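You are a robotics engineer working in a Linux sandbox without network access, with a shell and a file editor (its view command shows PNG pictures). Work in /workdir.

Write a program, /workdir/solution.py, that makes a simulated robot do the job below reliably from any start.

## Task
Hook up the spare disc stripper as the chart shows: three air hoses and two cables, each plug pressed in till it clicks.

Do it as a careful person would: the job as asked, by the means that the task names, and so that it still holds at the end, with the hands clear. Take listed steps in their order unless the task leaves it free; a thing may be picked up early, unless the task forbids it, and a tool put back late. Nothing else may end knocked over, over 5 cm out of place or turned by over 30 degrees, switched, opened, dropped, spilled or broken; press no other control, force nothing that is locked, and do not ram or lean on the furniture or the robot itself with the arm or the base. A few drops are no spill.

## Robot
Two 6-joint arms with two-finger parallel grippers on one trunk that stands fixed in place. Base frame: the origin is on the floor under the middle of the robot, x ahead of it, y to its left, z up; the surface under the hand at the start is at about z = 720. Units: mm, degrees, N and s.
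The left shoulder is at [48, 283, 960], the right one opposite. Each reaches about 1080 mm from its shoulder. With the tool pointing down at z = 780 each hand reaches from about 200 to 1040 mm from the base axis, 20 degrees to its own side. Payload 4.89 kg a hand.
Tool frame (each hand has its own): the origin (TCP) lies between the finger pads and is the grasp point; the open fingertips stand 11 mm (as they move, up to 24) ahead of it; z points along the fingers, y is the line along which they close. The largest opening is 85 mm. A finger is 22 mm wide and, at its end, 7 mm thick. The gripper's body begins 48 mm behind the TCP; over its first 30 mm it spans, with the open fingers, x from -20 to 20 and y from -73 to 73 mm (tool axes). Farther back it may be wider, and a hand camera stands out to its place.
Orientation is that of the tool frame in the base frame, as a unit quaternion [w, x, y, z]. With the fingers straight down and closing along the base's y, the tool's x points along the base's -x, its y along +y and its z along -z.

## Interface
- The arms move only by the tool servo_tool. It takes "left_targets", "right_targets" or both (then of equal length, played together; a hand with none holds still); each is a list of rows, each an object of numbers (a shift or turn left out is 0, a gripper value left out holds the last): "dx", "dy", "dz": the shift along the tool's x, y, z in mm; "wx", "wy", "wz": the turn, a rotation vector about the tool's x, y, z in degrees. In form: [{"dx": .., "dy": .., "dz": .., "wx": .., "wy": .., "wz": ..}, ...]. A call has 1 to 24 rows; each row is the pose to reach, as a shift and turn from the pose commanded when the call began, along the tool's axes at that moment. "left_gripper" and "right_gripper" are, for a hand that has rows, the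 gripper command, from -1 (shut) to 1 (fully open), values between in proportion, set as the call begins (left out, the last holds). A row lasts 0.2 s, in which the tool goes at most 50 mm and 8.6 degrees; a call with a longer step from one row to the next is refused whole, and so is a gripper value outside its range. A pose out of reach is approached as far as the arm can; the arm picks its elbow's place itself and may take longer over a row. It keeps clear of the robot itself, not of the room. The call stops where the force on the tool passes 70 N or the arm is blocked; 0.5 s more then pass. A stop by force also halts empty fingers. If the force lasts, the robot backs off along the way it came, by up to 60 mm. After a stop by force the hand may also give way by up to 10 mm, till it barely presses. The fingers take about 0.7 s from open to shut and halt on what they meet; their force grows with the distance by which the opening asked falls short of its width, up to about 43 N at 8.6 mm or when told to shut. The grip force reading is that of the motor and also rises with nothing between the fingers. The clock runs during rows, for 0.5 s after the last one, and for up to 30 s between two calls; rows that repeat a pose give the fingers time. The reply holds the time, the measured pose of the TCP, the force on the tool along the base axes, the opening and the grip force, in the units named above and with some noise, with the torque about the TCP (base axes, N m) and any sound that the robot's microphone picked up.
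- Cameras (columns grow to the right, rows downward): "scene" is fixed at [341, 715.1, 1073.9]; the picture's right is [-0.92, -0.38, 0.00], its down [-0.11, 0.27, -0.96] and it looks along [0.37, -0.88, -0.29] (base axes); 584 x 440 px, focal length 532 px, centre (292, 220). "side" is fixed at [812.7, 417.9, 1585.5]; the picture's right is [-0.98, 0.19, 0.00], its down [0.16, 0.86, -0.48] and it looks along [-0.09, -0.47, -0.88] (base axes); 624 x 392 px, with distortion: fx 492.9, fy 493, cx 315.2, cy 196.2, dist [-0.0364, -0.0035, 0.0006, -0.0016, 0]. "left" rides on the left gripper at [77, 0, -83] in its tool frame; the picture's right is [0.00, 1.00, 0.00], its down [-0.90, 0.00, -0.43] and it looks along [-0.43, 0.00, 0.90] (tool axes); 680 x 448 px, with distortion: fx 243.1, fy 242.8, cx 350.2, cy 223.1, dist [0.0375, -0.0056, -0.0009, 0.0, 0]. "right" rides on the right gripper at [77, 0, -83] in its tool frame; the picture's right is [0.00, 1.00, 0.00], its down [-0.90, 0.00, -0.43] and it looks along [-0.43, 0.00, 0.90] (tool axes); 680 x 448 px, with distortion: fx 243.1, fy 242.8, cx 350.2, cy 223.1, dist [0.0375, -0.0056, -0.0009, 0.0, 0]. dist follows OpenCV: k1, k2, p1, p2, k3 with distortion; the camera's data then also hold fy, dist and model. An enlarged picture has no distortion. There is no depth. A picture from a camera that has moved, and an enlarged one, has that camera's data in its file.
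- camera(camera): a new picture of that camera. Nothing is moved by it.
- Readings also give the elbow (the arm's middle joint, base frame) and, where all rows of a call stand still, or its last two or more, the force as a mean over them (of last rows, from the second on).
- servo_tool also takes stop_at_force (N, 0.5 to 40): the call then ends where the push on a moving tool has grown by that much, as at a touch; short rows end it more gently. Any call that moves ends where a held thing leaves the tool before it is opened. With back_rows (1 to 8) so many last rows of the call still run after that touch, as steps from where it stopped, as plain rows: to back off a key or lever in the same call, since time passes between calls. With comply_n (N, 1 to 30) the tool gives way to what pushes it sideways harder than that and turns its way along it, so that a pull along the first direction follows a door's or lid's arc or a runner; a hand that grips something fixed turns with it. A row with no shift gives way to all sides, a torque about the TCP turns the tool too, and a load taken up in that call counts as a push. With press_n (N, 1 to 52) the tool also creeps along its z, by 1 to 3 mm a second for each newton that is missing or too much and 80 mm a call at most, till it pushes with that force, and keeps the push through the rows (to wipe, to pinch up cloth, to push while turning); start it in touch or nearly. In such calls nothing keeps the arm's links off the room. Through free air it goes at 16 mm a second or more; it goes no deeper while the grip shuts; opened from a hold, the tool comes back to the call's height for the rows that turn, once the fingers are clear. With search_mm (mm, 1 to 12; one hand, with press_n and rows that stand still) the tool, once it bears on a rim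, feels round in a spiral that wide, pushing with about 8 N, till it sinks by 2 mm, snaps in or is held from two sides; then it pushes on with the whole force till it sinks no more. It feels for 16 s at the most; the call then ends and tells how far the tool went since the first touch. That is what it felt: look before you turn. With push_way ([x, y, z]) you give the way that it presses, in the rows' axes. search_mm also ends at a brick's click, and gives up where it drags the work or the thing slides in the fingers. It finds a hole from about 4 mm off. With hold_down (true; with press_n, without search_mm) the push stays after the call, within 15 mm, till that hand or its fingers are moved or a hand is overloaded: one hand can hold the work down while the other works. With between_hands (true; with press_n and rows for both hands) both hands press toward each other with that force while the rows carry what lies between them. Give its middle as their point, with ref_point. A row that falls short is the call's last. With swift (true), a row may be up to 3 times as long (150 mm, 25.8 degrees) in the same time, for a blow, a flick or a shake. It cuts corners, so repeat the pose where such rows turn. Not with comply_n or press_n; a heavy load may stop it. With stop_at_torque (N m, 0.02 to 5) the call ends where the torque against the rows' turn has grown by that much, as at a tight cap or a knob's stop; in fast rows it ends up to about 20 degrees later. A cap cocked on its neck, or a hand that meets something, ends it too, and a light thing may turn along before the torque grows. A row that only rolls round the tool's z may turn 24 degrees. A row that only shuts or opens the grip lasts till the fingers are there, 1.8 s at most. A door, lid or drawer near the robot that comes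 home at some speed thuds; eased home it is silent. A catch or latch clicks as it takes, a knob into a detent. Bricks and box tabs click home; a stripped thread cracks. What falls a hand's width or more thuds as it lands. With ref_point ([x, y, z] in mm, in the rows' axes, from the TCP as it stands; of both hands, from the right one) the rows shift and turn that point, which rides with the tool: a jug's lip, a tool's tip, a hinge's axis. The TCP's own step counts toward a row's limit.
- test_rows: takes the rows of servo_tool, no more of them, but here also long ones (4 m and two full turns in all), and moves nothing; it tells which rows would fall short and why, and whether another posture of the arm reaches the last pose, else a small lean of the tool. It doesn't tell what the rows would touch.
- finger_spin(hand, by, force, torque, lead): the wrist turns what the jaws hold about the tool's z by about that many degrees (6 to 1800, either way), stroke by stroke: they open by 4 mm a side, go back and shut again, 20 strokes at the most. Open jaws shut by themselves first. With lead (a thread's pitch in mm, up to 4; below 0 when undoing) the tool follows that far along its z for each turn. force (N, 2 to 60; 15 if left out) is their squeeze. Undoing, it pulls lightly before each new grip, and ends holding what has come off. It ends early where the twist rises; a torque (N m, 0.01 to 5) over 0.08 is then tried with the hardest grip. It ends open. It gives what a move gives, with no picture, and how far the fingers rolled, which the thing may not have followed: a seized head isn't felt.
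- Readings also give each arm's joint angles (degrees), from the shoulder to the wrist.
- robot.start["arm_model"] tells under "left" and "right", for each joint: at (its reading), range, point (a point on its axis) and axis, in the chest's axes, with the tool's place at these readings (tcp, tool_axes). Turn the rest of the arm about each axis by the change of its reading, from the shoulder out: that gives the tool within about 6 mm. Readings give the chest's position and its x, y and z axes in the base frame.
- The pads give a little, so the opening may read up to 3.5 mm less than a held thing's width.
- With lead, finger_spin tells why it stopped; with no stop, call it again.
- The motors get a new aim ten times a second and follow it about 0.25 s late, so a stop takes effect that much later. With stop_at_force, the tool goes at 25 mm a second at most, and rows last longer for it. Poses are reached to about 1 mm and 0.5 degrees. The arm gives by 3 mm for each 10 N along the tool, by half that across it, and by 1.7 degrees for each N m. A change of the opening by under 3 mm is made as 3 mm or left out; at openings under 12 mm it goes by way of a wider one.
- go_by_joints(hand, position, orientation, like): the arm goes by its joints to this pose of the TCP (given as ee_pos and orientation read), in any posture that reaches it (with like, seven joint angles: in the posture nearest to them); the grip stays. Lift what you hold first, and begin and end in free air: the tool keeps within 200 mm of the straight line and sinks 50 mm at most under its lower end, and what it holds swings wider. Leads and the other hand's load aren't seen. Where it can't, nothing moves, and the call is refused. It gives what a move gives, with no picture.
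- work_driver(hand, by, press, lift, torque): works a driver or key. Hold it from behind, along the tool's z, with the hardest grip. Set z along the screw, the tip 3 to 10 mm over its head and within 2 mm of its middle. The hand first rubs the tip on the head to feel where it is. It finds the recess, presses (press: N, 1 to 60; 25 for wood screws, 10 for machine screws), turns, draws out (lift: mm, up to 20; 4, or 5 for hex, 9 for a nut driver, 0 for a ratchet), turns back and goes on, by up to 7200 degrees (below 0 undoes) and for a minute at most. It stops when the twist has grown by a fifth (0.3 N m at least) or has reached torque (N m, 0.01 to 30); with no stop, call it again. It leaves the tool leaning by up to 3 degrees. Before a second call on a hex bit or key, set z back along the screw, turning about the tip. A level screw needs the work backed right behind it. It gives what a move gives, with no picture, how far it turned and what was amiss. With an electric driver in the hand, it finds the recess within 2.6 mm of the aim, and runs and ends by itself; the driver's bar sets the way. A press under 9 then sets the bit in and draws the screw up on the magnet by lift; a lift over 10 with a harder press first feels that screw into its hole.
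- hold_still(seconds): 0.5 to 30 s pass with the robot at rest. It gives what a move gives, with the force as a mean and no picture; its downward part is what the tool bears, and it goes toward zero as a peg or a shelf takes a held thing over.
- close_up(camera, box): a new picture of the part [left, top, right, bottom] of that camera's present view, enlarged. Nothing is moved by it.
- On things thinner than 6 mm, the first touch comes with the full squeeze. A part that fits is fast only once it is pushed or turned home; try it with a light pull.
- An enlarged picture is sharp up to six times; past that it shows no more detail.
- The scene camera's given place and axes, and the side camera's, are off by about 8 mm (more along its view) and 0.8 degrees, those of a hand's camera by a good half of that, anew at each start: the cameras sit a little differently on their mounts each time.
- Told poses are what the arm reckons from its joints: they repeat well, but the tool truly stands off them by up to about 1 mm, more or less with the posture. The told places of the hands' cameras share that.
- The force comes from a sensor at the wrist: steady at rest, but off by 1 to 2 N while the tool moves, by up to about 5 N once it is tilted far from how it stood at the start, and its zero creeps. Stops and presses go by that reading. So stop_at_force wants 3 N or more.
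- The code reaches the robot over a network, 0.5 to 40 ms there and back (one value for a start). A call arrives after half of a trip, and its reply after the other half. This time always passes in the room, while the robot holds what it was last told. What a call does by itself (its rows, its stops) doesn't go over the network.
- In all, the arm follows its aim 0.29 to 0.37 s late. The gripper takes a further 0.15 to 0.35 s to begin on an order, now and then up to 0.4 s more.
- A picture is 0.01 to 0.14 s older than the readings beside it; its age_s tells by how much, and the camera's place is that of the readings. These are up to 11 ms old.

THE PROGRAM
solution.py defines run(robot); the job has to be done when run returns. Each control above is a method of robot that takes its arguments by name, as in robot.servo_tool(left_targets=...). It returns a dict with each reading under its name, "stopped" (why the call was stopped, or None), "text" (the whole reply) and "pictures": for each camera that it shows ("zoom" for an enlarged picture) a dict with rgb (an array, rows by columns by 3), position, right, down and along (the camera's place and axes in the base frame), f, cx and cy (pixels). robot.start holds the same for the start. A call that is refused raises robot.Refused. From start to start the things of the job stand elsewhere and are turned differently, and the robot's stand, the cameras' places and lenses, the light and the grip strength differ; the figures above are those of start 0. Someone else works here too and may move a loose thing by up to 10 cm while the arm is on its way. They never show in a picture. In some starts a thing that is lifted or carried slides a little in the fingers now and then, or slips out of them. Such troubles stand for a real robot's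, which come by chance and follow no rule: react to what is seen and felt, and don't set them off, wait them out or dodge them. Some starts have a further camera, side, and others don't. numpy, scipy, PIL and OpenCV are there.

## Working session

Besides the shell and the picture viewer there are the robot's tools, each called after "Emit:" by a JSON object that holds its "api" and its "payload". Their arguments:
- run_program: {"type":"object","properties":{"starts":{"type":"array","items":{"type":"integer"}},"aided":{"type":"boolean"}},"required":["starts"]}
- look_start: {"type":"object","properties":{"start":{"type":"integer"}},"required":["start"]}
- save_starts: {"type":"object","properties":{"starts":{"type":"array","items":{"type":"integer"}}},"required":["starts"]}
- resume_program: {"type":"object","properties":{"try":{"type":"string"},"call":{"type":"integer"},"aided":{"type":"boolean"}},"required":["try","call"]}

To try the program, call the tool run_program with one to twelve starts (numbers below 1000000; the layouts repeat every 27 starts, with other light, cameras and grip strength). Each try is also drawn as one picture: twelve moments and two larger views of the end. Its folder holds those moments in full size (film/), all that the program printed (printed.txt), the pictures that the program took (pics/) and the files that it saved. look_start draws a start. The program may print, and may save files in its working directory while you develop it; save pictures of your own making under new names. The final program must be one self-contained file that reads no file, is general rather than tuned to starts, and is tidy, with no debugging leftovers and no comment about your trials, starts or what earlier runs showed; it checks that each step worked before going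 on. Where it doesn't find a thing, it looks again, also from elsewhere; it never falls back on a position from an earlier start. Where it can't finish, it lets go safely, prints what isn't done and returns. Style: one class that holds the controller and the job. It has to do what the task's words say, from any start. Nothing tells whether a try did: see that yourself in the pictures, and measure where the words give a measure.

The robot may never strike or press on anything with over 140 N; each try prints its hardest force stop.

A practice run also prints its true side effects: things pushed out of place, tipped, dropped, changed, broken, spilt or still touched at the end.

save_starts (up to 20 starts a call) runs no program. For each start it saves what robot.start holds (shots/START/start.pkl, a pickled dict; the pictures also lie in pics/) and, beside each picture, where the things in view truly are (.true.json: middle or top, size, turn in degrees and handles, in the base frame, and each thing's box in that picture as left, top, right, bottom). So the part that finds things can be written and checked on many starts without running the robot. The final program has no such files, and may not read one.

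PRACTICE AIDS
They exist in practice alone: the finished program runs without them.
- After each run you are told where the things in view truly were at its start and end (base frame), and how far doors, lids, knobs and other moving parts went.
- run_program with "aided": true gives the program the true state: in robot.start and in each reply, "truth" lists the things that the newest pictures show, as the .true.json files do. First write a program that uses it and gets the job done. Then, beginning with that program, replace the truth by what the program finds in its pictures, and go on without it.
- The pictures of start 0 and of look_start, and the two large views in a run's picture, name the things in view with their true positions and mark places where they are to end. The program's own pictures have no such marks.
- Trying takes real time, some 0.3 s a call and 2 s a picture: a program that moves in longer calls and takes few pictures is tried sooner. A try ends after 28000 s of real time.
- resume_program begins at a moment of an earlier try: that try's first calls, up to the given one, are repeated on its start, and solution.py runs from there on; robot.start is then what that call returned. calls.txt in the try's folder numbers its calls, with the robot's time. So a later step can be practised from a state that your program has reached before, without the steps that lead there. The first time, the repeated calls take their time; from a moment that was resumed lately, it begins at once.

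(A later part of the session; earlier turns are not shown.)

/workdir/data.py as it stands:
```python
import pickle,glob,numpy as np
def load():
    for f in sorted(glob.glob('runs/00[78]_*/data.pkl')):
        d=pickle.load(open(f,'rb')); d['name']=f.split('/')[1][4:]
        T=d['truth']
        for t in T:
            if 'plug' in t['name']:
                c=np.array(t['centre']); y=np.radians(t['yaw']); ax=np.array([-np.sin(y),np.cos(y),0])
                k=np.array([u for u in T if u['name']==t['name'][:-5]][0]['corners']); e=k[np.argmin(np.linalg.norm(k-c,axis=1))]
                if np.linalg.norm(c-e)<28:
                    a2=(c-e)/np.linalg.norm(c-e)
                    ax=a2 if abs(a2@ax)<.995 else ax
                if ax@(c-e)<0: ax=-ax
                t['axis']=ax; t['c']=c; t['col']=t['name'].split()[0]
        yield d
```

```bash
cd /workdir && sed -n 1,420p src/d_job.py
```

```text
# ---------------------------------------------------------------- the robot and its job

def cheapest(grasps):
    return min(grasps, key=lambda grasp: grasp.cost, default=None)


class Hookup:
    """The controller of the two arms and the job that they do."""

    def __init__(self, robot):
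        self.robot = robot
        self.reply = robot.start
        self.start_poses = {hand: self.pose(hand) for hand in HANDS}
        self.mounts = {hand: np.zeros(6) for hand in HANDS}
        self.white = {}
        self.plate = self.chart = None
        self.views = []
        self.seated = set()
        self.tried = []
        self.popped = False

    # ------------------------------------------------------------ moving

    def pose(self, hand):
        w, x, y, z = self.reply[hand + "_orientation"]
        return np.array(self.reply[hand + "_ee_pos"], float), Rotation.from_quat([x, y, z, w]).as_matrix()

    def opening(self, hand):
        return self.reply[hand + "_opening"]

    def holds_plug(self, hand):
        return abs(self.opening(hand) - 2 * BODY_RADIUS) < 2.5

    def force(self, hand):
        return np.array(self.reply.get(hand + "_mean force") or self.reply[hand + "_wrist_force"], float)

    def heard(self, sound):
        return sound in self.reply["text"].partition("heard:")[2]

    def servo(self, **arguments):
        """One call of the arms; false if it was refused, stopped or fell short."""
        try:
            self.reply = self.robot.servo_tool(**arguments)
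        except self.robot.Refused:
            return False
        self.popped |= self.heard("pop")
        return not self.reply["stopped"] and "out of reach" not in self.reply["text"]

    def follow(self, paths, **options):
        """Lead each hand through its list of poses; false if something stopped it."""
        count = max(map(len, paths.values()))
        for first in range(0, count, 24):
            rows = {}
            for hand, path in paths.items():
                position, axes = self.pose(hand)
                poses = [path[min(i, len(path) - 1)] for i in range(first, min(count, first + 24))]
                steps = [np.r_[(p - position) @ axes, turn_vector(axes.T @ a)].tolist() for p, a in poses]
                rows[hand + "_targets"] = [dict(zip(("dx", "dy", "dz", "wx", "wy", "wz"), s)) for s in steps]
            if not self.servo(**rows, **options):
                return False
        return True

    def move(self, hand, *goals, step=45.0, **options):
        return self.follow({hand: route(hand, [self.pose(hand), *goals], step)}, **options)

    def move_both(self, *goals):
        """Move both hands, wide open, through goals that each give a pose for both."""
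        paths = {hand: route(hand, [self.pose(hand)] + [goal[hand] for goal in goals + goals[-1:]]) for hand in HANDS}
        return self.follow(paths, left_gripper=1, right_gripper=1)

    def grip(self, hand, opening):
        self.servo(**{hand + "_targets": STAND_STILL, hand + "_gripper": opening / 42.5 - 1})

    def park(self, hand):
        goal = np.array([480.0, SIDE[hand] * 540, 1020]), tool_axes()
        if np.linalg.norm(goal[0] - self.pose(hand)[0]) > 20:
            self.move(hand, goal)

    def let_go(self, hand, way):
        """Open the fingers, draw them clear along the given way and bring the hand up on its own side."""
        self.grip(hand, 27)
        clear = shifted(self.pose(hand), 45 * way)
        self.move(hand, clear, step=15)
        self.move(hand, overhead(clear), self.lookouts(0)[hand])

    # ------------------------------------------------------------ looking

    def lookouts(self, x, y=170, z=230, yaw=0, lean=0):
        """Mirrored poses of both hands over the plate, y counted from the middle of its sockets."""
        return {hand: (plate_to_base(self.plate, [x, SIDE[hand] * y - 50, z]),
                       tool_axes(self.plate[3] + SIDE[hand] * yaw, (0, lean, 0))) for hand in HANDS}

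    def picture(self, hand):
        return self.robot.camera(camera=hand)["pictures"][hand]

    def view(self, hand, picture):
        view = add_colours(make_view(picture, self.mounts[hand]), self.white[hand])
        view.open = open_field(view, self.pose(hand), self.opening(hand) - 2)
        return view

    def close_up(self, hand, point, radius):
        """An enlarged view of what lies within the radius of a point, or None if it is out of sight."""
        wide = make_view(self.robot.start["pictures"][hand], self.mounts[hand])
        position, axes = self.pose(hand)
        start_position, start_axes = self.start_poses[hand]
        at_start = start_position + start_axes @ ((point - position) @ axes)
        size = np.array(wide.rgb.shape[1::-1])
        pixel = project(wide, at_start)
        if np.any(abs(pixel - size / 2) > size / 2 - 10):
            return None
        reach = radius * wide.focal[0] / ((at_start - wide.origin) @ wide.axes[:, 2])
        half = size * np.clip(reach / size[1], 1 / 12, 1 / 2)
        middle = np.clip(pixel, half, size - half)
        box = np.rint(np.r_[middle - half, middle + half]).astype(int).tolist()
        return self.view(hand, self.robot.close_up(camera=hand, box=box)["pictures"]["zoom"])

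    def socket(self, name):
        return plate_to_base(self.plate, SOCKETS[name])

    def calibrate(self):
        """Find the plate, and from its sockets how the cameras sit on the hands; false if that fails."""
        for x, y, z in ((677, 170, 950), (620, 260, 1000), (760, 200, 1000)):
            self.move_both({hand: (np.array([x, SIDE[hand] * y, z], float), tool_axes()) for hand in HANDS})
            pictures = {hand: self.picture(hand) for hand in HANDS}
            for hand in HANDS:
                if self.plate is None:
                    self.plate = find_plate(make_view(pictures[hand], self.mounts[hand]))
            if self.plate is not None:
                break
        else:
            return False
        first_pictures, sightings, error = pictures, [], np.inf
        for place in (None, (40, 170, 140, 0, 15), (0, 200, 160, -75), (0, 210, 160, 75), (-10, 170, 150, 0, -45)):
            if place:
                self.move_both(self.lookouts(*place))
                pictures = {hand: self.picture(hand) for hand in HANDS}
            for hand, picture in pictures.items():
                found = find_sockets(make_view(picture, self.mounts[hand]), {n: self.socket(n) for n in SOCKETS}, 19)
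                if found:
                    sightings.append((hand, picture, found))
                    self.plate, self.mounts, error = adjust(self.plate, self.mounts, sightings)
        for hand, picture in first_pictures.items():
            self.white[hand] = white_of(make_view(picture, self.mounts[hand]), self.plate)
        return error < 1.5

    def survey(self, x, y):
        """Take a wide picture with each hand from a lookout."""
        self.move_both(self.lookouts(x, y))
        return [self.view(hand, self.picture(hand)) for hand in HANDS]

    def guess_plugs(self, views, colour):
        """Where loose plugs of a colour may lie, the likeliest first and no place twice."""
        anchors = self.seated.intersection(CHART[colour])

        def allowed(points):
            free = self.clearance(points) > 2
            for name in anchors:
                free &= np.linalg.norm(points - self.socket(name), axis=-1) < LEAD_LENGTH[colour] + 40
            return free

        guesses, lookalikes = [], PAINTED_BLOCKS.get(colour, []) + [seated_box(name) for name in anchors]
        for guess in plug_guesses(views, colour, self.plate, allowed, lookalikes):
            if guess.likeness > 0.35 and self.is_loose(guess) and not near(guess.centre, [g.centre for g in guesses], 20):
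                guesses.append(guess)
        return guesses

    def is_loose(self, plug):
        places = [self.socket(name) + height * UP for name in self.seated for height in (10, 20, 30)]
        return self.clearance(plug.centre) > 1 and not near(plug.centre, places, 13)

    def find_plugs(self, colour, count):
        """Up to so many loose plugs of a colour, each confirmed in enlarged pictures."""
        plugs, self.views = [], []
        lookouts = [BACK_LOOKOUT, FRONT_LOOKOUT][::-1 if colour == "blue" else 1] + FURTHER_LOOKOUTS
        for number, lookout in enumerate(lookouts):
            views = self.survey(*lookout)
            self.views += views
            for guess in self.guess_plugs(views, colour)[:count + 3]:
                known = [plug.centre for plug in plugs]
                if len(plugs) < count and not near(guess.centre, known, 14):
                    plug = self.confirm(guess)
                    if plug and self.is_loose(plug) and not near(plug.centre, known, 14):
                        plugs.append(plug)
            if len(plugs) == count or (plugs and number):
                break
        return plugs

    def confirm(self, guess):
        """The plug that enlarged pictures from both hands show at a guess, or None."""
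        views = [view for view in (self.close_up(hand, guess.centre, 42) for hand in HANDS) if view]
        fits = [fit for fit in (measure_plug(view, guess) for view in views) if fit]
        if not fits:
            return None
        best = max(fits, key=lambda fit: fit.support)
        fits += [measure_plug(view, best) for view in views if view.origin is not best.eye]
        seconds = [fit for fit in fits if fit and fit.eye is not best.eye
                   and angle_between(fit.axis, best.axis) < 20 and np.linalg.norm(fit.centre - best.centre) < 20]
        if seconds and best.support > 0.55:
            return fuse([best, max(seconds, key=lambda fit: fit.support)])
        return fuse([best]) if best.support > 0.68 else None

    def look_again(self, hand, plug):
        """A plug as the nearby hand now sees it, or None."""
        view = self.close_up(hand, plug.centre, 42)
        fit = view and measure_plug(view, plug)
        if not fit or angle_between(fit.axis, plug.axis) > 40:
            return None
        unmoved = np.linalg.norm(np.cross(fit.centre - plug.centre, unit(fit.centre - fit.eye))) < 2
        return fuse([fit] + plug.fits if unmoved else [fit])

    def look_in_hand(self, grasp):
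        """Measure how the plug now sits between the fingers; returns it as seen there, or None."""
        position, axes = self.pose(grasp.hand)
        view = self.holds_plug(grasp.hand) and self.close_up(
            grasp.hand, position + axes @ (grasp.held.centre - 3 * grasp.held.axis), 31)
        held = view and measure_held(view, (position, axes), grasp.plug.colour, grasp.held)
        grasp.held = held or grasp.held
        return held or None

    # ------------------------------------------------------------ room to move

    def clearance(self, points):
        """The distance of points from the bench, the stripper, its seated plugs and the chart."""
        plugs = [seated_box(name) for name in self.seated]
        gaps = box_distance(base_to_plate(self.plate, points), [PLATE] + BLOCKS + FITTINGS + plugs)
        if self.chart is not None:
            local = base_to_plate(self.chart, points)
            before = local @ np.cross(CHART_SLOPE, [0, 1, 0])
            gaps = np.minimum(gaps, np.maximum(before, abs(local[..., 1]) - CHART_HALF_WIDTH - 8) - 4)
        return np.minimum(gaps, points[..., 2] - BENCH_Z)

    def has_room(self, hand, poses, opening):
        """Whether the arm reaches these poses with the hand clear of everything solid."""
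        arms = [posture(hand, *pose) for pose in poses]
        if not all(arm.reaches for arm in arms):
            return False
        corners = np.concatenate([arm.corners for arm in arms])
        if (SIDE[hand] * np.r_[corners, [p for p, _ in poses]][:, 1]).min() < -300:
            return False
        return self.clearance(corners).min() > 60 and all(
            self.clearance(position + hand_points(opening) @ axes.T).min() > 1.1 for position, axes in poses)

    def clutter(self, points):
        """For points near the bench: 0 where a wide picture shows it or the plate bare, up to 1 where none does."""
        on_plate = box_distance(base_to_plate(self.plate, points) * [1, 1, 0], [PLATE])
        bare = 0
        for view in self.views:
            pixels = project(view, points)
            match = (sample(view.maps["grey"], pixels) * (on_plate < 3)
                     + sample(view.maps["bench"], pixels) * (on_plate > -3))
            bare = np.maximum(bare, np.minimum(match, 1) * sample(view.open, pixels))
        return 1 - bare

    # ------------------------------------------------------------ planning

    def anchor(self, colour):
        """The socket that already holds one end of a lead, or None."""
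        return next((self.socket(name) for name in CHART[colour] if name in self.seated), None)

    def grasps(self, plug, styles, radius=BODY_RADIUS, openings=(22,)):
        """The ways to take a plug, or a thinner piece of lead, in these styles that have room; the best first."""
        steepness, anchor = abs(plug.axis[2]), self.anchor(plug.colour)
        outward = -heading(self.plate[3]) if anchor is None else unit(plug.centre - anchor)
        _, top, across = plug_frame(plug.axis, UP if steepness < 0.9 else outward).T
        grasps = []
        for opening in openings:
            spots = [plug.centre + (GRIP_STATION + s) * plug.axis + side * t * across - radius / 2 * top
                     for s in (-6, 0, 6) for t in np.linspace(radius + 4, opening / 2 + 8, 4) for side in (-1, 1)]
            crowding = 60 * self.clutter(np.array(spots)).mean() + (openings[0] - opening)
            for (cost, lean, depth, camera_side), roll in itertools.product(styles, ROLLS):
                held, to_wrist = hold(lean, depth, camera_side), heading(roll)[:2] @ [top, across]
                pose = tool_pose(held, plug.centre, plug.axis, to_wrist)
                cost += crowding + abs(roll) * (1 - 0.85 * steepness)
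                grasps += [Record(plug=plug, hand=hand, held=held, to_wrist=to_wrist, pose=pose, opening=opening,
                                  cost=cost - SIDE[hand] * plug.centre[1] / 100, socket=None, overhang=0, aim=plug)
                           for hand in HANDS if pose[1][2, 2] < -0.35]
        for grasp in sorted(grasps, key=lambda grasp: grasp.cost):
            arm = posture(grasp.hand, *grasp.pose)
            if arm.reaches and abs(arm.roll) < 163:
                way_in = [shifted(grasp.pose, gap * grasp.to_wrist) for gap in (0, 10, 25, 45)]
                if self.has_room(grasp.hand, way_in + [overhead(way_in[-1])], grasp.opening):
                    yield grasp

    def seating_pose(self, grasp):
        """The tool pose with the held plug home in its socket, or None."""
        for yaw in (0, -15, 15, -30, 30):
            pose = tool_pose(grasp.held, self.socket(grasp.socket) + SEATED_HEIGHT * UP, -UP,
                             -heading(self.plate[3] + SIDE[grasp.hand] * yaw))
            if self.has_room(grasp.hand, [shifted(pose, gap * UP) for gap in (4, 70)], 27):
                return pose
        return None

    def trouble(self, plug, name, other):
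        """How badly the other, loose plug of a lead would be placed once this one is in the named socket."""
        offset = (other.centre - self.socket(name)) * [1, 1, 0]
        distance, span = np.linalg.norm(offset), LEAD_LENGTH[plug.colour] - 60
        local = base_to_plate(self.plate, self.socket(name) + offset * span / distance) * [1, 1, 0]
        crossed = (plug.centre[1] > other.centre[1]) != (name == CHART[plug.colour][0])
        return (0.05 * max(distance - span, 0) + 0.2 * max(span - distance, 0) + 10 * crossed
                + max(45 - box_distance(local, BLOCKS), 0) + 0.4 * max(-130 - local[0], 0))

    def setbacks(self, plug):
        return sum(np.linalg.norm(plug.centre - place) < 15 for place in self.tried)

    def plan_plugging(self, plugs, names):
        """The best grasp from which a plug goes straight into one of the sockets, or None."""
        plans = []
        for plug, name in itertools.product(plugs, names):
            if self.setbacks(plug) < 2:
                for grasp in itertools.islice(self.grasps(plug, PLUGGING_STYLES), 12):
                    grasp.socket = name
                    if self.seating_pose(grasp):
                        grasp.cost += 40 * self.setbacks(plug) + ((plug.centre - self.socket(name))[1] / 70) ** 2
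                        grasp.cost += sum(self.trouble(plug, name, other) for other in plugs if other is not plug)
                        plans.append(grasp)
                        break
        return cheapest(plans)

    def resting_pose(self, grasp):
        """The tool pose that lays a plug down near the grasp's aim, clear and easy to take; or None."""
        hand, plug, roll = grasp.hand, grasp.aim, posture(grasp.hand, *grasp.pose).roll
        places = level_grid([40, -50, BODY_RADIUS], 180, 480, 12).reshape(-1, 3)
        places = plate_to_base(self.plate, places[box_distance(places * [1, 1, 0], [PLATE]) > 25])
        moves, anchor = np.linalg.norm(places - plug.centre, axis=1), self.anchor(plug.colour)
        good = (moves > 30) & (moves < 420)
        if anchor is not None:
            good &= abs(np.linalg.norm(places - anchor, axis=1) - LEAD_LENGTH[plug.colour] + 90) < 35
        places, moves = places[good], moves[good]
        patch = level_grid([-8, 0, -5], 30, 28, 4)[::3].reshape(-1, 3)
        costs, angles = [], np.arange(-120, 121, 15.0)
        for angle in angles:
            axis = heading(angle)
            trail = (places - 120 * axis) - (plug.centre - 120 * plug.axis)
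            if anchor is None:
                strain = 0.5 * np.linalg.norm(trail, axis=1) + 1.5 * np.maximum(-trail @ plug.axis, 0)
                strain += angle_between(axis, plug.axis)
            else:
                strain = 200 * np.linalg.norm(unit(places - anchor) - axis, axis=1)
            crowding = self.clutter(places[:, None] + patch @ turn([0, 0, angle]).T).mean(1)
            costs.append(1500 * crowding + 0.4 * moves + strain)
        for index in np.argsort(costs, axis=None)[:3000]:
            axis, centre = heading(angles[index // len(places)]), places[index % len(places)]
            position, axes = tool_pose(grasp.held, centre - grasp.overhang * axis + 0.5 * UP, axis, UP)
            position[2] = max(position[2], BENCH_Z + 1 - (hand_points(27) @ axes[2]).min())
            if (abs(posture(hand, position, axes).roll - roll) < 180
                    and self.has_room(hand, [(position + gap * UP, axes) for gap in (1, 60)], 27)):
                takes = [tool_pose(hold(45, 6.5), centre + [20, 0, 0], turn([0, 0, a]) @ axis, UP) for a in (-18, 18)]
                if any(self.has_room(taker, takes, 28) for taker in HANDS):
                    return position, axes
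        return None

    def plan_shifting(self, plugs):
        """The best grasp with which to lay a plug somewhere better, or None."""
        plans = []
        for plug in plugs:
            if self.setbacks(plug) < 4:
                for grasp in itertools.islice(self.grasps(plug, SHIFTING_STYLES), 0, 12, 4):
                    rest = self.resting_pose(grasp)
                    if rest:
                        grasp.cost += 40 * self.setbacks(plug) + np.linalg.norm(rest[0] - grasp.pose[0]) / 10
                        plans.append(grasp)
                        break
        return cheapest(plans)

    def plan_drawing(self, plugs):
        """Where only one plug of a loose lead lies on the bench: the grasp that draws the other out by it."""
        places = [base_to_plate(self.plate, plug.centre) * [1, 1, 0] for plug in plugs]
        free = [(plug, place) for plug, place in zip(plugs, places) if box_distance(place, [PLATE]) > 0]
        if len(free) != 1:
            return None
        plug, (x, y, _) = free[0]
        way = np.sign(plug.centre[1] - trace_lead(self.views, plug, 160, self.clearance)[0][-1, 1])
        goal = plate_to_base(self.plate, [200 if x > 0 else -130, y + 230 * way, BODY_RADIUS])
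        plans = []
        for grasp in itertools.islice(self.grasps(plug, SHIFTING_STYLES), 12):
            grasp.aim = Record(colour=plug.colour, centre=goal, axis=heading(80 * way))
            if rest := self.resting_pose(grasp):
                grasp.cost += np.linalg.norm(rest[0] - goal) / 5
                plans.append(grasp)
        return cheapest(plans)

    def plan_tugging(self, colour, plugs):
        """The best grasp of a lead, for when its plug cannot be taken or is not seen; or None."""
        if len(self.views) < 6:
            self.views += self.survey(*FURTHER_LOOKOUTS[0])
        traces = [trace_lead(self.views, plug, 140, self.clearance) for plug in plugs]
        if not plugs and self.anchor(colour) is not None:
            root = Record(colour=colour, centre=self.anchor(colour) + SEATED_HEIGHT * UP, axis=-UP)
            points, plainness = trace_lead(self.views, root, LEAD_LENGTH[colour], self.clearance)
            traces = [(points[:10:-1], plainness[:10:-1])]
        plans = []
        for points, plainness in traces:
            points[:, 2] = np.maximum(points[:, 2], BENCH_Z + 2)
            for i in range(2, len(points) - 1, 2):
                axis, doubt = unit(points[i - 1] - points[i + 1]), 1 - plainness[i - 1:i + 2].min()
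                piece = Record(colour=colour, centre=points[i] - GRIP_STATION * axis, axis=axis)
                grasp = doubt < 0.8 and next(self.grasps(piece, TUGGING_STYLES, 2, (28, 17)), None)
                if grasp:
                    grasp.overhang = 8 * i + 15
                    grasp.aim = Record(colour=colour, centre=piece.centre + grasp.overhang * axis, axis=axis)
                    grasp.cost += 0.3 * grasp.overhang + 80 * doubt + 40 * self.setbacks(piece)
                    plans.append(grasp)
        return cheapest(plans)

    # ------------------------------------------------------------ handling plugs

    def approach(self, grasp):
        """Clear the other arm away and bring the hand, opened just enough, close over its grasp."""
        self.park(HANDS[grasp.hand == "left"])
        above = shifted(grasp.pose, 45 * grasp.to_wrist)
        return self.move(grasp.hand, overhead(above), above, **{grasp.hand + "_gripper": grasp.opening / 42.5 - 1})

    def pick(self, grasp):
        """Take a plug, following it by eye until the fingers stand round it; false if it is not in them."""
        hand, roll = grasp.hand, posture(grasp.hand, *grasp.pose).roll
        plug = self.approach(grasp) and self.look_again(hand, grasp.plug)
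        if not plug:
            return False
        for _ in range(3):
            grasp.pose = tool_pose(grasp.held, plug.centre, plug.axis, grasp.to_wrist)
```

```bash
cd /workdir && sed -n 421,900p src/d_job.py; cat src/z_dev.py
```

```text
            way_in = [shifted(grasp.pose, gap * grasp.to_wrist) for gap in (18, 2.5)]
            if abs(posture(hand, *grasp.pose).roll - roll) > 90 or not self.has_room(hand, way_in, grasp.opening):
                return False
            if (self.pose(hand)[0] - grasp.pose[0]) @ grasp.to_wrist > 25:
                self.move(hand, way_in[0], step=15)
            self.move(hand, grasp.pose, step=4, stop_at_force=6)
            before, plug = plug, self.look_again(hand, plug)
            if not plug or abs((plug.centre - before.centre) @ before.axis) < 2.5:
                break
        self.grip(hand, 0)
        return self.opening(hand) > 10 and self.move(hand, shifted(self.pose(hand), 45 * grasp.to_wrist), step=12)

    def lay_down(self, grasp):
        """Lay a held plug, or one that hangs on its held lead, on a clear spot or back where it was; let go."""
        hand, start = grasp.hand, self.pose(grasp.hand)
        if self.opening(hand) > 1.2:
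            rest = self.resting_pose(grasp) or grasp.pose
            line = base_to_plate(self.plate, np.linspace(start[0], rest[0], 30)) * [1, 1, 0]
            height = BENCH_Z + (130 if box_distance(line, BLOCKS).min() < 25 else 65) + min(0.6 * grasp.overhang, 50)
            raised = [(np.r_[(0.85 * a[0] + 0.15 * b[0])[:2], max(height, a[0][2])], a[1])
                      for a, b in ((start, rest), (rest, start))]
            if self.move(hand, *raised, shifted(rest, 12 * UP), step=18):
                self.move(hand, rest, step=4, stop_at_force=5)
        self.let_go(hand, UP)

    def tug(self, grasp):
        """Take a lead near its loose plug and lay that end somewhere better."""
        hand = grasp.hand
        self.tried.append(grasp.plug.centre)
        if not self.approach(grasp):
            return self.let_go(hand, UP)
        self.move(hand, shifted(grasp.pose, -6 * grasp.to_wrist), step=4, stop_at_force=9)
        self.grip(hand, 0)
        self.move(hand, shifted(self.pose(hand), 30 * UP), step=12)
        self.lay_down(grasp)

    def handle(self, grasp):
        """Pick a plug up and plug it in, or else lay it down; one that came with another lead is put back."""
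        hand = grasp.hand
        self.tried.append(grasp.plug.centre)
        if not self.pick(grasp):
            return self.let_go(hand, grasp.to_wrist)
        held = self.look_in_hand(grasp)
        if self.opening(hand) > 2 * BODY_RADIUS + 0.4 or (held and not held.alone):
            self.tried.append(grasp.plug.centre)
            self.move(hand, grasp.pose, step=5, stop_at_force=5)
            return self.let_go(hand, grasp.to_wrist)
        home = grasp.socket and held and len(pad_contact(held)) > 20 and self.seating_pose(grasp)
        if home and self.carry(hand, home):
            return self.plug_in(grasp)
        return self.lay_down(grasp)

    def carry(self, hand, home):
        """Carry a plug along the plate and cross it only at its socket, clear of the arches of other leads."""
        start, back, ready = self.pose(hand), heading(self.plate[3]), shifted(home, HOVER * UP)
        before = shifted(ready, 10 * UP - 40 * back)
        high = shifted(before, max(BENCH_Z + 150 - before[0][2], 0) * UP)
        turning = route(hand, [start, high])
        abreast = high[0] + np.clip((start[0] - high[0]) @ back, -50, 180) * back, turning[len(turning) // 2][1]
        raised = shifted(start, (abreast[0] - start[0]) * [0.3, 0.3, 1])
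        return self.move(hand, raised, abreast, high, before, ready, step=22)

    # ------------------------------------------------------------ at the socket

    def plug_in(self, grasp):
        """Press a plug into the socket under it and let go; with no click, sweep the socket and try again."""
        hand = grasp.hand
        for stroke in [None] + SWEEPS:
            home = self.line_up(grasp)
            if not home:
                break
            if stroke:
                self.sweep(grasp, home, stroke)
            if self.insert(hand, home) or (stroke == SWEEPS[-1] and self.has_entered(hand, home)):
                self.seated.add(grasp.socket)
                return self.let_go(hand, -home[1][:, 2])
            self.move(hand, shifted(self.pose(hand), 18 * UP), shifted(home, HOVER * UP), step=4)
        if self.holds_plug(hand):
            self.lay_down(grasp)
        else:
            self.let_go(hand, -self.pose(hand)[1][:, 2])
            self.inspect([grasp.socket])

    def line_up(self, grasp):
        """Stand a held plug upright over its socket; returns the tool pose that seats it, or None."""
        for _ in range(4):
            self.look_in_hand(grasp)
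            home = self.holds_plug(grasp.hand) and self.seating_pose(grasp)
            if not home:
                break
            if angle_between(self.pose(grasp.hand)[1] @ grasp.held.axis, -UP) < 10:
                return home
            self.move(grasp.hand, shifted(home, HOVER * UP), step=6)
        return None

    def sweep(self, grasp, home, stroke):
        """Draw the pin low across its socket, which pushes off a lead that lies there."""
        back, socket = heading(self.plate[3]), self.socket(grasp.socket)
        free = [x for x in np.linspace(*stroke, 26) if self.clearance(socket + (x + 9) * back + 2 * UP) > 0]
        start, end = (shifted(home, x * back + (PIN_LENGTH + 1.5) * UP) for x in (free[0], free[-1]))
        self.move(grasp.hand, shifted(start, 17 * UP), step=10)
        self.move(grasp.hand, start, end, step=4, stop_at_force=7)
        self.move(grasp.hand, shifted(self.pose(grasp.hand), 20 * UP), shifted(home, HOVER * UP), step=10)

    def has_entered(self, hand, home):
        return self.pose(hand)[0][2] < home[0][2] + PIN_LENGTH - 2.3

    def push(self, hand, depth, unloaded):
        """Go down by a depth, and give way to the side as far as the force asks."""
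        sideways = np.clip(SIDEWAYS_GIVE * (self.force(hand) - unloaded), -1.5, 1.5) * [1, 1, 0]
        goal = shifted(self.pose(hand), sideways - depth * UP)
        self.move(hand, goal, goal, step=3)

    def feel_for_hole(self, hand, home):
        """Let the pin find its hole, then take back most of the hand's stray, which has only tilted the plug."""
        down = (-UP @ self.pose(hand)[1]).tolist()
        self.servo(**{hand + "_targets": STAND_STILL}, press_n=9, search_mm=4, push_way=down)
        stray = (self.pose(hand)[0] - home[0]) * [1, 1, 0]
        goal = shifted(self.pose(hand), np.clip(stray, -1.2, 1.2) - stray)
        self.move(hand, goal, goal, step=3)

    def insert(self, hand, home):
        """Set the pin into its socket, press harder step by step and ease off; true if it clicked."""
        over = shifted(home, (PIN_LENGTH + 4) * UP)
        self.move(hand, over, over, step=8)
        unloaded = self.force(hand)
        self.push(hand, 10, unloaded)
        if not self.has_entered(hand, home):
            self.feel_for_hole(hand, home)
        for force in (8, 17, 23, 28):
            short = self.pose(hand)[0][2] - home[0][2]
            if self.heard("snap") or not self.has_entered(hand, home) or short < -3:
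                break
            missing = force - (self.force(hand) - unloaded)[2]
            self.push(hand, max(short - 3, 0) * (force < 10) + max(UPWARD_GIVE * missing, 1), unloaded)
        clicked = self.heard("snap")
        self.push(hand, -UPWARD_GIVE * (self.force(hand) - unloaded)[2], unloaded)
        return clicked or self.heard("snap")

    def reseat(self, name, gap):
        """Take a plug that stands this far out of its socket, draw it and plug it in anew."""
        self.seated.discard(name)
        plug = Record(colour=COLOUR_OF[name], centre=self.socket(name) + (SEATED_HEIGHT + gap) * UP, axis=-UP)
        for hand in sorted(HANDS, key=lambda hand: -SIDE[hand] * plug.centre[1]):
            grasp = Record(plug=plug, hand=hand, held=hold(45, 8), opening=27, socket=name, overhang=0)
            if home := self.seating_pose(grasp):
                grasp.pose, grasp.to_wrist = shifted(home, gap * UP), -home[1][:, 2]
                if self.approach(grasp) and self.move(hand, grasp.pose, step=5, stop_at_force=10):
                    self.grip(hand, 0)
                    if 13 < self.opening(hand) < 17.5:
                        self.move(hand, shifted(home, HOVER * UP), step=4)
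                        return self.plug_in(grasp)
                self.let_go(hand, grasp.to_wrist)
        self.seated.add(name)

    # ------------------------------------------------------------ the job

    def connect(self, colour):
        """Plug in both ends of one lead."""
        draws = 0
        for _ in range(12):
            if self.popped:
                for name, gap in self.inspect(sorted(self.seated)).items():
                    self.reseat(name, gap)
            names = [name for name in CHART[colour] if name not in self.seated]
            if not names:
                return
            plugs = self.find_plugs(colour, len(names))
            if grasp := len(names) == 2 and draws < 2 and self.plan_drawing(plugs):
                draws += 1
                self.handle(grasp)
            elif grasp := self.plan_plugging(plugs, names) or self.plan_shifting(plugs):
                self.handle(grasp)
            elif grasp := self.plan_tugging(colour, plugs):
                self.tug(grasp)
            else:
                return

    def inspect(self, names):
        """See from the front which of these sockets hold a plug; returns the gaps of those that are not home."""
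        self.popped &= not self.seated.issubset(names)
        readings = {}
        for place in INSPECTION_LOOKOUTS:
            doubtful = [name for name in names if not readings.get(name) or np.median(readings[name]) > HOME_GAP]
            if not doubtful:
                break
            if self.move_both(self.lookouts(-90), self.lookouts(*place)):
                for name in doubtful:
                    view = self.close_up(HANDS[SOCKETS[name][1] < -50], self.socket(name) + 20 * UP, 32)
                    gap = view and measure_standing(view, COLOUR_OF[name], self.socket(name))
                    readings.setdefault(name, []).extend([] if gap is None else [gap])
            self.move_both(self.lookouts(-90))
        gaps = {name: np.median(seen) for name, seen in readings.items() if seen}
        self.seated = self.seated.difference(readings).union(gaps)
        return {name: gap for name, gap in gaps.items() if gap > HOME_GAP}

    def run(self):
        if not self.calibrate():
            print("Not done: the stripper's sockets were not found, so nothing is plugged in.")
            return
        for lookout in [BACK_LOOKOUT] + FURTHER_LOOKOUTS[:2]:
            if self.chart is None:
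                self.chart = find_chart(self.survey(*lookout), self.plate)
        gaps = {}
        for _ in range(5):
            for name, gap in gaps.items():
                self.reseat(name, gap)
            for colour in CHART:
                self.connect(colour)
            gaps = self.inspect(sorted(self.seated))
            missing = [name for name in SOCKETS if name in gaps or name not in self.seated]
            if not missing:
                break
            self.tried.clear()
        for hand in HANDS:
            self.park(hand)
        print("Not done: no plug is seen home in " + ", ".join(missing) if missing else "All ten plugs are home.")


def run(robot):
    Hookup(robot).run()


# ======================================================== development wrapper
import pickle, time, traceback
np.set_printoptions(suppress=True, precision=1, linewidth=220)
_L = None; _J = None; _PICS = []; _T = {}
def log(*a):
    print(f"[{_J.reply['t']:.0f} c{_J.robot.n}]", *a, file=_L, flush=True)
def _pl(p):
    if not p: return str(p)
    return f"{p.centre} h{np.degrees(np.arctan2(p.axis[1], p.axis[0])):.0f} e{np.degrees(np.arcsin(p.axis[2])):.0f}" + ''.join(f" {k[0]}{getattr(p, k):.2f}" for k in ('support', 'likeness') if hasattr(p, k))
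def _hd(h):
    return str(h) if not h else f"{h.centre} lean {np.degrees(np.arctan2(h.axis[0], h.axis[2])):.1f}{'' if getattr(h, 'alone', 1) else ' CAUGHT'}"
def _truth(col):
    return [(t['centre'], t['yaw'], t.get('tilt')) for t in _T.get('last', []) if t['name'].startswith(col) and t['name'].endswith('plug')]
class _Robot:
    def __init__(self, r): self.r = r; self.start = r.start; self.Refused = r.Refused; self.n = 0
    def __getattr__(self, k):
        def f(**a):
            out = getattr(self.r, k)(**a); self.n += 1
            print(self.n, k, {q: (len(v), np.round(list(v[-1].values()), 1).tolist()) if 'targets' in q else v for q, v in a.items()}, '\n', out['text'], file=_T['texts'], flush=True)
            if out.get('truth'): _T['last'] = out['truth']
            if k == 'servo_tool' and (out['stopped'] or 'heard' in out['text'] or 'press_n' in a or 'out of reach' in out['text']):
                h = 'left' if 'left_targets' in a else 'right'
                log('    servo', h, {q: a[q] for q in ('stop_at_force', 'press_n') if q in a}, out[h + '_ee_pos'], out[h + '_wrist_force'], 'open', out[h + '_opening'], str(out['stopped'])[:90], [l for l in out['text'].split('\n') if 'heard' in l or 'search' in l or 'out of reach' in l])
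            if k == 'servo_tool' and _FILM and max(np.linalg.norm(list(v[-1].values())) for q, v in a.items() if 'targets' in q) > 25 and _J.chart is not None:
                _snap()
            return out
        return f
_FILM = False
def _snap():
    S = _J.robot.start['pictures']; cam = 'side' if 'side' in S else 'scene'
    px = project(make_view(S[cam], np.zeros(6)), plate_to_base(_J.plate, [[x, y, z] for x in (-170, 230) for y in (-380, 330) for z in (0, 130)]))
    h, w = S[cam]['rgb'].shape[:2]; box = np.r_[np.maximum(px.min(0), 0), np.minimum(px.max(0), [w, h])].astype(int).tolist()
    n = _J.robot.n; im = _J.robot.close_up(camera=cam, box=box)['pictures']['zoom']['rgb']; cv2.imwrite(f'f{n:03d}.png', im[..., ::-1])
def _wrap(owner, name, show):
    old = owner[name] if isinstance(owner, dict) else getattr(owner, name, None)
    if old is None: return
    def f(*a, **k):
        t = time.process_time(); out = old(*a, **k); s = show(out, *a)
        if s is not None: log(name, s, f"({time.process_time() - t:.1f}s)")
        return out
    if isinstance(owner, dict): owner[name] = f
    else: setattr(owner, name, f)
def _gr(g, *a):
    return str(g) if not g else f"{g.hand} {_pl(g.plug)} -> {g.socket} held {_hd(g.held)} wrist {g.to_wrist.round(2).tolist()} open {g.opening} cost {g.cost:.0f}"
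def _view(v, s, hand, p):
    q = {k: x for k, x in p.items() if k != 'rgb'}
    cv2.imwrite(f'v{s.robot.n:03d}.png', p['rgb'][..., ::-1])
    q.update(hand=hand, tool=s.pose(hand), opening=s.opening(hand), n=s.robot.n, truth=_T.get('last'), seated=set(s.seated)); _PICS.append(q)
def _state(s):
    pickle.dump({k: v for k, v in vars(s).items() if k not in ('robot', 'reply', 'views')}, open(f'state_{s.robot.n}.pkl', 'wb'))
_wrap(Hookup, 'view', _view)
_wrap(Hookup, 'calibrate', lambda o, s: f"{o} {s.plate} {s.mounts}")
_wrap(globals(), 'find_chart', lambda o, *a: str(o))
_wrap(globals(), 'measure_plug', lambda o, v, g: '      ' + _pl(o))
_wrap(Hookup, 'confirm', lambda o, s, g: f"  {_pl(g)} => {_pl(o)}")
_wrap(Hookup, 'find_plugs', lambda o, s, c, n: f"{c} {n} {[_pl(p) for p in o]} TRUE {_truth(c)}")
_wrap(Hookup, 'plan_drawing', lambda g, *a: g and _gr(g) + f' aim {g.aim.centre}')
_wrap(Hookup, 'plan_plugging', _gr); _wrap(Hookup, 'plan_shifting', _gr); _wrap(Hookup, 'plan_tugging', _gr)
_wrap(Hookup, 'pick', lambda o, s, g: f"{o} open {s.opening(g.hand)}")
_wrap(Hookup, 'look_in_hand', lambda o, s, g: f"{o and _hd(g.held)} open {s.opening(g.hand)} " + (f"base {s.pose(g.hand)[0] + s.pose(g.hand)[1] @ g.held.centre} tilt {angle_between(s.pose(g.hand)[1] @ g.held.axis, -UP):.1f}" if o else '') + f" TRUE {_truth(g.plug.colour)}")
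_wrap(Hookup, 'insert', lambda o, s, h, home, *a: f"{o} off {s.pose(h)[0] - home[0]}")
_wrap(Hookup, 'sweep', lambda o, s, g, home, k: f"{k}")
_wrap(Hookup, 'reseat', lambda o, s, *a: (_state(s), f"{a}")[1])
_wrap(globals(), 'measure_standing', lambda o, v, c, k: f'{c} {k} {o and round(o, 1)}')
_wrap(Hookup, 'tug', lambda o, s, g: (_state(s), 'done')[1])
_wrap(Hookup, 'carry', lambda o, *a: None if o else 'FAILED')
_wrap(Hookup, 'lay_down', lambda o, s, g: 'done')
_wrap(Hookup, 'resting_pose', lambda o, *a: f"      {o and o[0]}")
_wrap(Hookup, 'inspect', lambda o, s, *a: f"{o} {sorted(s.seated)}")
_wrap(Hookup, 'handle', lambda o, s, g: (_state(s), f"seated {len(s.seated)} real {time.time() - _T['t0']:.0f}")[1])
def run(robot):
    global _L, _J
    _L = open('log.txt', 'w'); _T['t0'] = time.time()
    _J = Hookup(_Robot(robot)); _T['texts'] = open('texts.txt', 'w')
    exec(open('/workdir/dev.cfg').read(), globals())
    if robot.start['t'] > 1:
        cfg = eval(open('/workdir/resume.cfg').read())
        st = pickle.load(open('/workdir/runs/' + cfg['state'], 'rb')); vars(_J).update(st); _J.robot.n = cfg['call']
        _J.robot.start = pickle.load(open(f"/workdir/shots/{cfg['start']}/start.pkl", 'rb')) if 'start' in cfg else robot.start
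        Hookup.calibrate = lambda s: True
        if cfg.get('code'): Hookup.run = lambda s: exec(cfg['code'], globals(), dict(self=s))
    try:
        _J.run()
    except Exception:
        log(traceback.format_exc()); print('CRASH', traceback.format_exc()[-300:])
    pickle.dump(dict(pics=_PICS, **{k: v for k, v in vars(_J).items() if k not in ('robot', 'reply', 'views')}), open('data.pkl', 'wb'))
    log('END', sorted(set(SOCKETS) - _J.seated), 'real', round(time.time() - _T['t0']))
```

```bash
cd /workdir && cat t7.py surveys.py hic.py lg.sh; ls runs
```

```text
from lib import *
from lay import layout
from data import load
import time,pickle
np.set_printoptions(suppress=True,precision=0,linewidth=200)
for d in load():
    s=int(d['name'][5:]); J=Hookup(Record(start=None)); J.plate=d['plate']
    W={h:white_of(make_view([p for p in d['pics'] if p['hand']==h][0],d['mounts'][h]),J.plate) for h in HANDS}
    def V(p):
        v=add_colours(make_view(p,d['mounts'][p['hand']]),W[p['hand']]); v.open=open_field(v,p['tool'],85); return v
    J.views=[V(p) for p in d['pics'] if p['tag'] in('front','back')]
    J.chart=find_chart(J.views[2:],J.plate); print(s,J.plate,J.chart)
    for col in CHART:
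        P=[Record(colour=col,centre=t['c'],axis=t['axis']) for t in d['truth'] if t.get('col')==col]
        t=time.time(); g=J.plan_plugging(P,CHART[col]) or J.plan_shifting(P)
        if not g: print('  ',col,'NONE'); continue
        r='' 
        if not g.socket: p,R=J.resting_pose(g.hand,g.held,g.plug); r=(p+R@g.held.centre,np.degrees(np.arctan2(*(R@g.held.axis)[1::-1])).round())
        print('  ',col,g.hand,g.plug.centre,g.socket,'lean',round(np.degrees(np.arctan2(*g.held.axis[::2]))),'roll',round(angle_between(g.to_wrist,UP)),g.opening,round(g.cost),r,round(time.time()-t,1))
from lib import *
import glob,pickle,data
def plugs_of(T):
    return [dict(col=t['name'].split()[0],c=np.array(t['centre'])) for t in T or [] if t['name'].endswith('plug')]
def mk(d,p,rgb,op):
    v=add_colours(make_view(dict(p,rgb=rgb),d['mounts'][p['hand']]),d['white'][p['hand']]); v.open=open_field(v,p['tool'],op-2); return v
def job(d,seated=()):
    J=Hookup(Record(start=None)); J.plate=d['plate']; J.chart=d.get('chart'); J.seated=set(seated); J.mounts=d['mounts']; return J
def old():
    for d in data.load():
        d['white']={h:white_of(make_view([p for p in d['pics'] if p['hand']==h][0],d['mounts'][h]),d['plate']) for h in HANDS}
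        V=[mk(d,p,p['rgb'],85) for p in d['pics'] if p['tag'] in('front','back')]
        d['chart']=find_chart(V[2:],d['plate'])
        yield d['name'],job(d),V,d['truth']
def load(run):
    d=pickle.load(open(f'runs/{run}/data.pkl','rb')); d['by']={p['n']:p for p in d['pics']}
    d['view']=lambda n: mk(d,d['by'][n],cv2.imread(f'runs/{run}/v{n:03d}.png')[...,::-1].copy(),d['by'][n]['opening'])
    return d
def new(pat):
    for f in sorted(glob.glob(f'runs/{pat}/data.pkl')):
        run=f.split('/')[1]; d=load(run)
        for n,p in d['by'].items():
            if 'dist' in p and p['hand']=='left' and n+1 in d['by']:
                T=plugs_of(p['truth']); T+=[t for t in plugs_of(d['by'][n+1]['truth']) if not near(t['c'],[u['c'] for u in T],5)]
                yield f'{run}/{n}',job(d,p['seated']),[d['view'](n),d['view'](n+1)],T
import sys,re
# prints only the unusual lines of the logs
for run in sys.argv[1:]:
    print('==',run); last=''
    for l in open(f'runs/{run}/log.txt'):
        l=l.rstrip(); s=re.sub(r'\s+',' ',re.sub(r'\.0\b|\([0-9.]*s\)$|,','',l))
        w=l.split(); k=w[2] if len(w)>2 and l[0]=='[' else ''
        odd=False
        if k=='find_plugs': odd=l.split('TRUE')[0].count("'[")<int(w[4]); fp=s
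        if k=='plan_plugging':
            last=s; odd=w[3]=='None'
            if odd: print(fp[:170])
        if k in('plan_drawing','plan_shifting','plan_tugging','carry','END','sweep','Traceback','reseat'): odd=True
        if k=='pick' and w[3]!='True': odd=True; print(last[:150])
        if k=='insert': odd=w[3]!='True'
        if k=='find_chart': odd=w[3]=='None'
        if k=='look_in_hand':
            m=re.search(r'tilt ([0-9.]+)',l); odd=not m or 'CAUGHT' in l or 8<float(m[1])<45
        if k=='servo': odd="['heard: snap']" not in l or 'press_n' in l or 'stopped' in l
        if k=='measure_standing': odd=w[-2]=='None' or abs(float(w[-2])+0.5)>1.4
        if k=='inspect': odd=w[3]!='{}' or l.count("'")!=20
        if l[0]!='[': odd=True
        if odd: print(s.replace('stopped in row','row').replace('; the commanded pose is now the','').replace(': the force on the tool changed by as much as was asked','F')[:170])
cut -c1-${2:-215} runs/$1/log.txt | grep -v "measure_plug\|^  \|confirm\|handle seated\|calibrate" | sed -e "s/(right hand)\|(left hand)//; s/: the force on the tool changed by as much as was asked; the c\?//; s/{'stop_at_force': \([0-9]*\)}/F\1/; s/ None \[\]//; s/([0-9.]*s)$//; s/\.0\b//g; s/, / /g; s/  */ /g"
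003_start0
004_start0
005_start0
006_start0
007_start1
007_start13
007_start16
008_start0
008_start12
008_start14
008_start19
008_start2
008_start20
008_start9
009_start0
010_start0
010_start2
011_start0
011_start2
012_start0
013_start0
013_start2
014_start1
014_start12
014_start13
014_start16
015_start13
016_start10
016_start11
016_start3
016_start4
016_start5
016_start6
016_start7
016_start8
```

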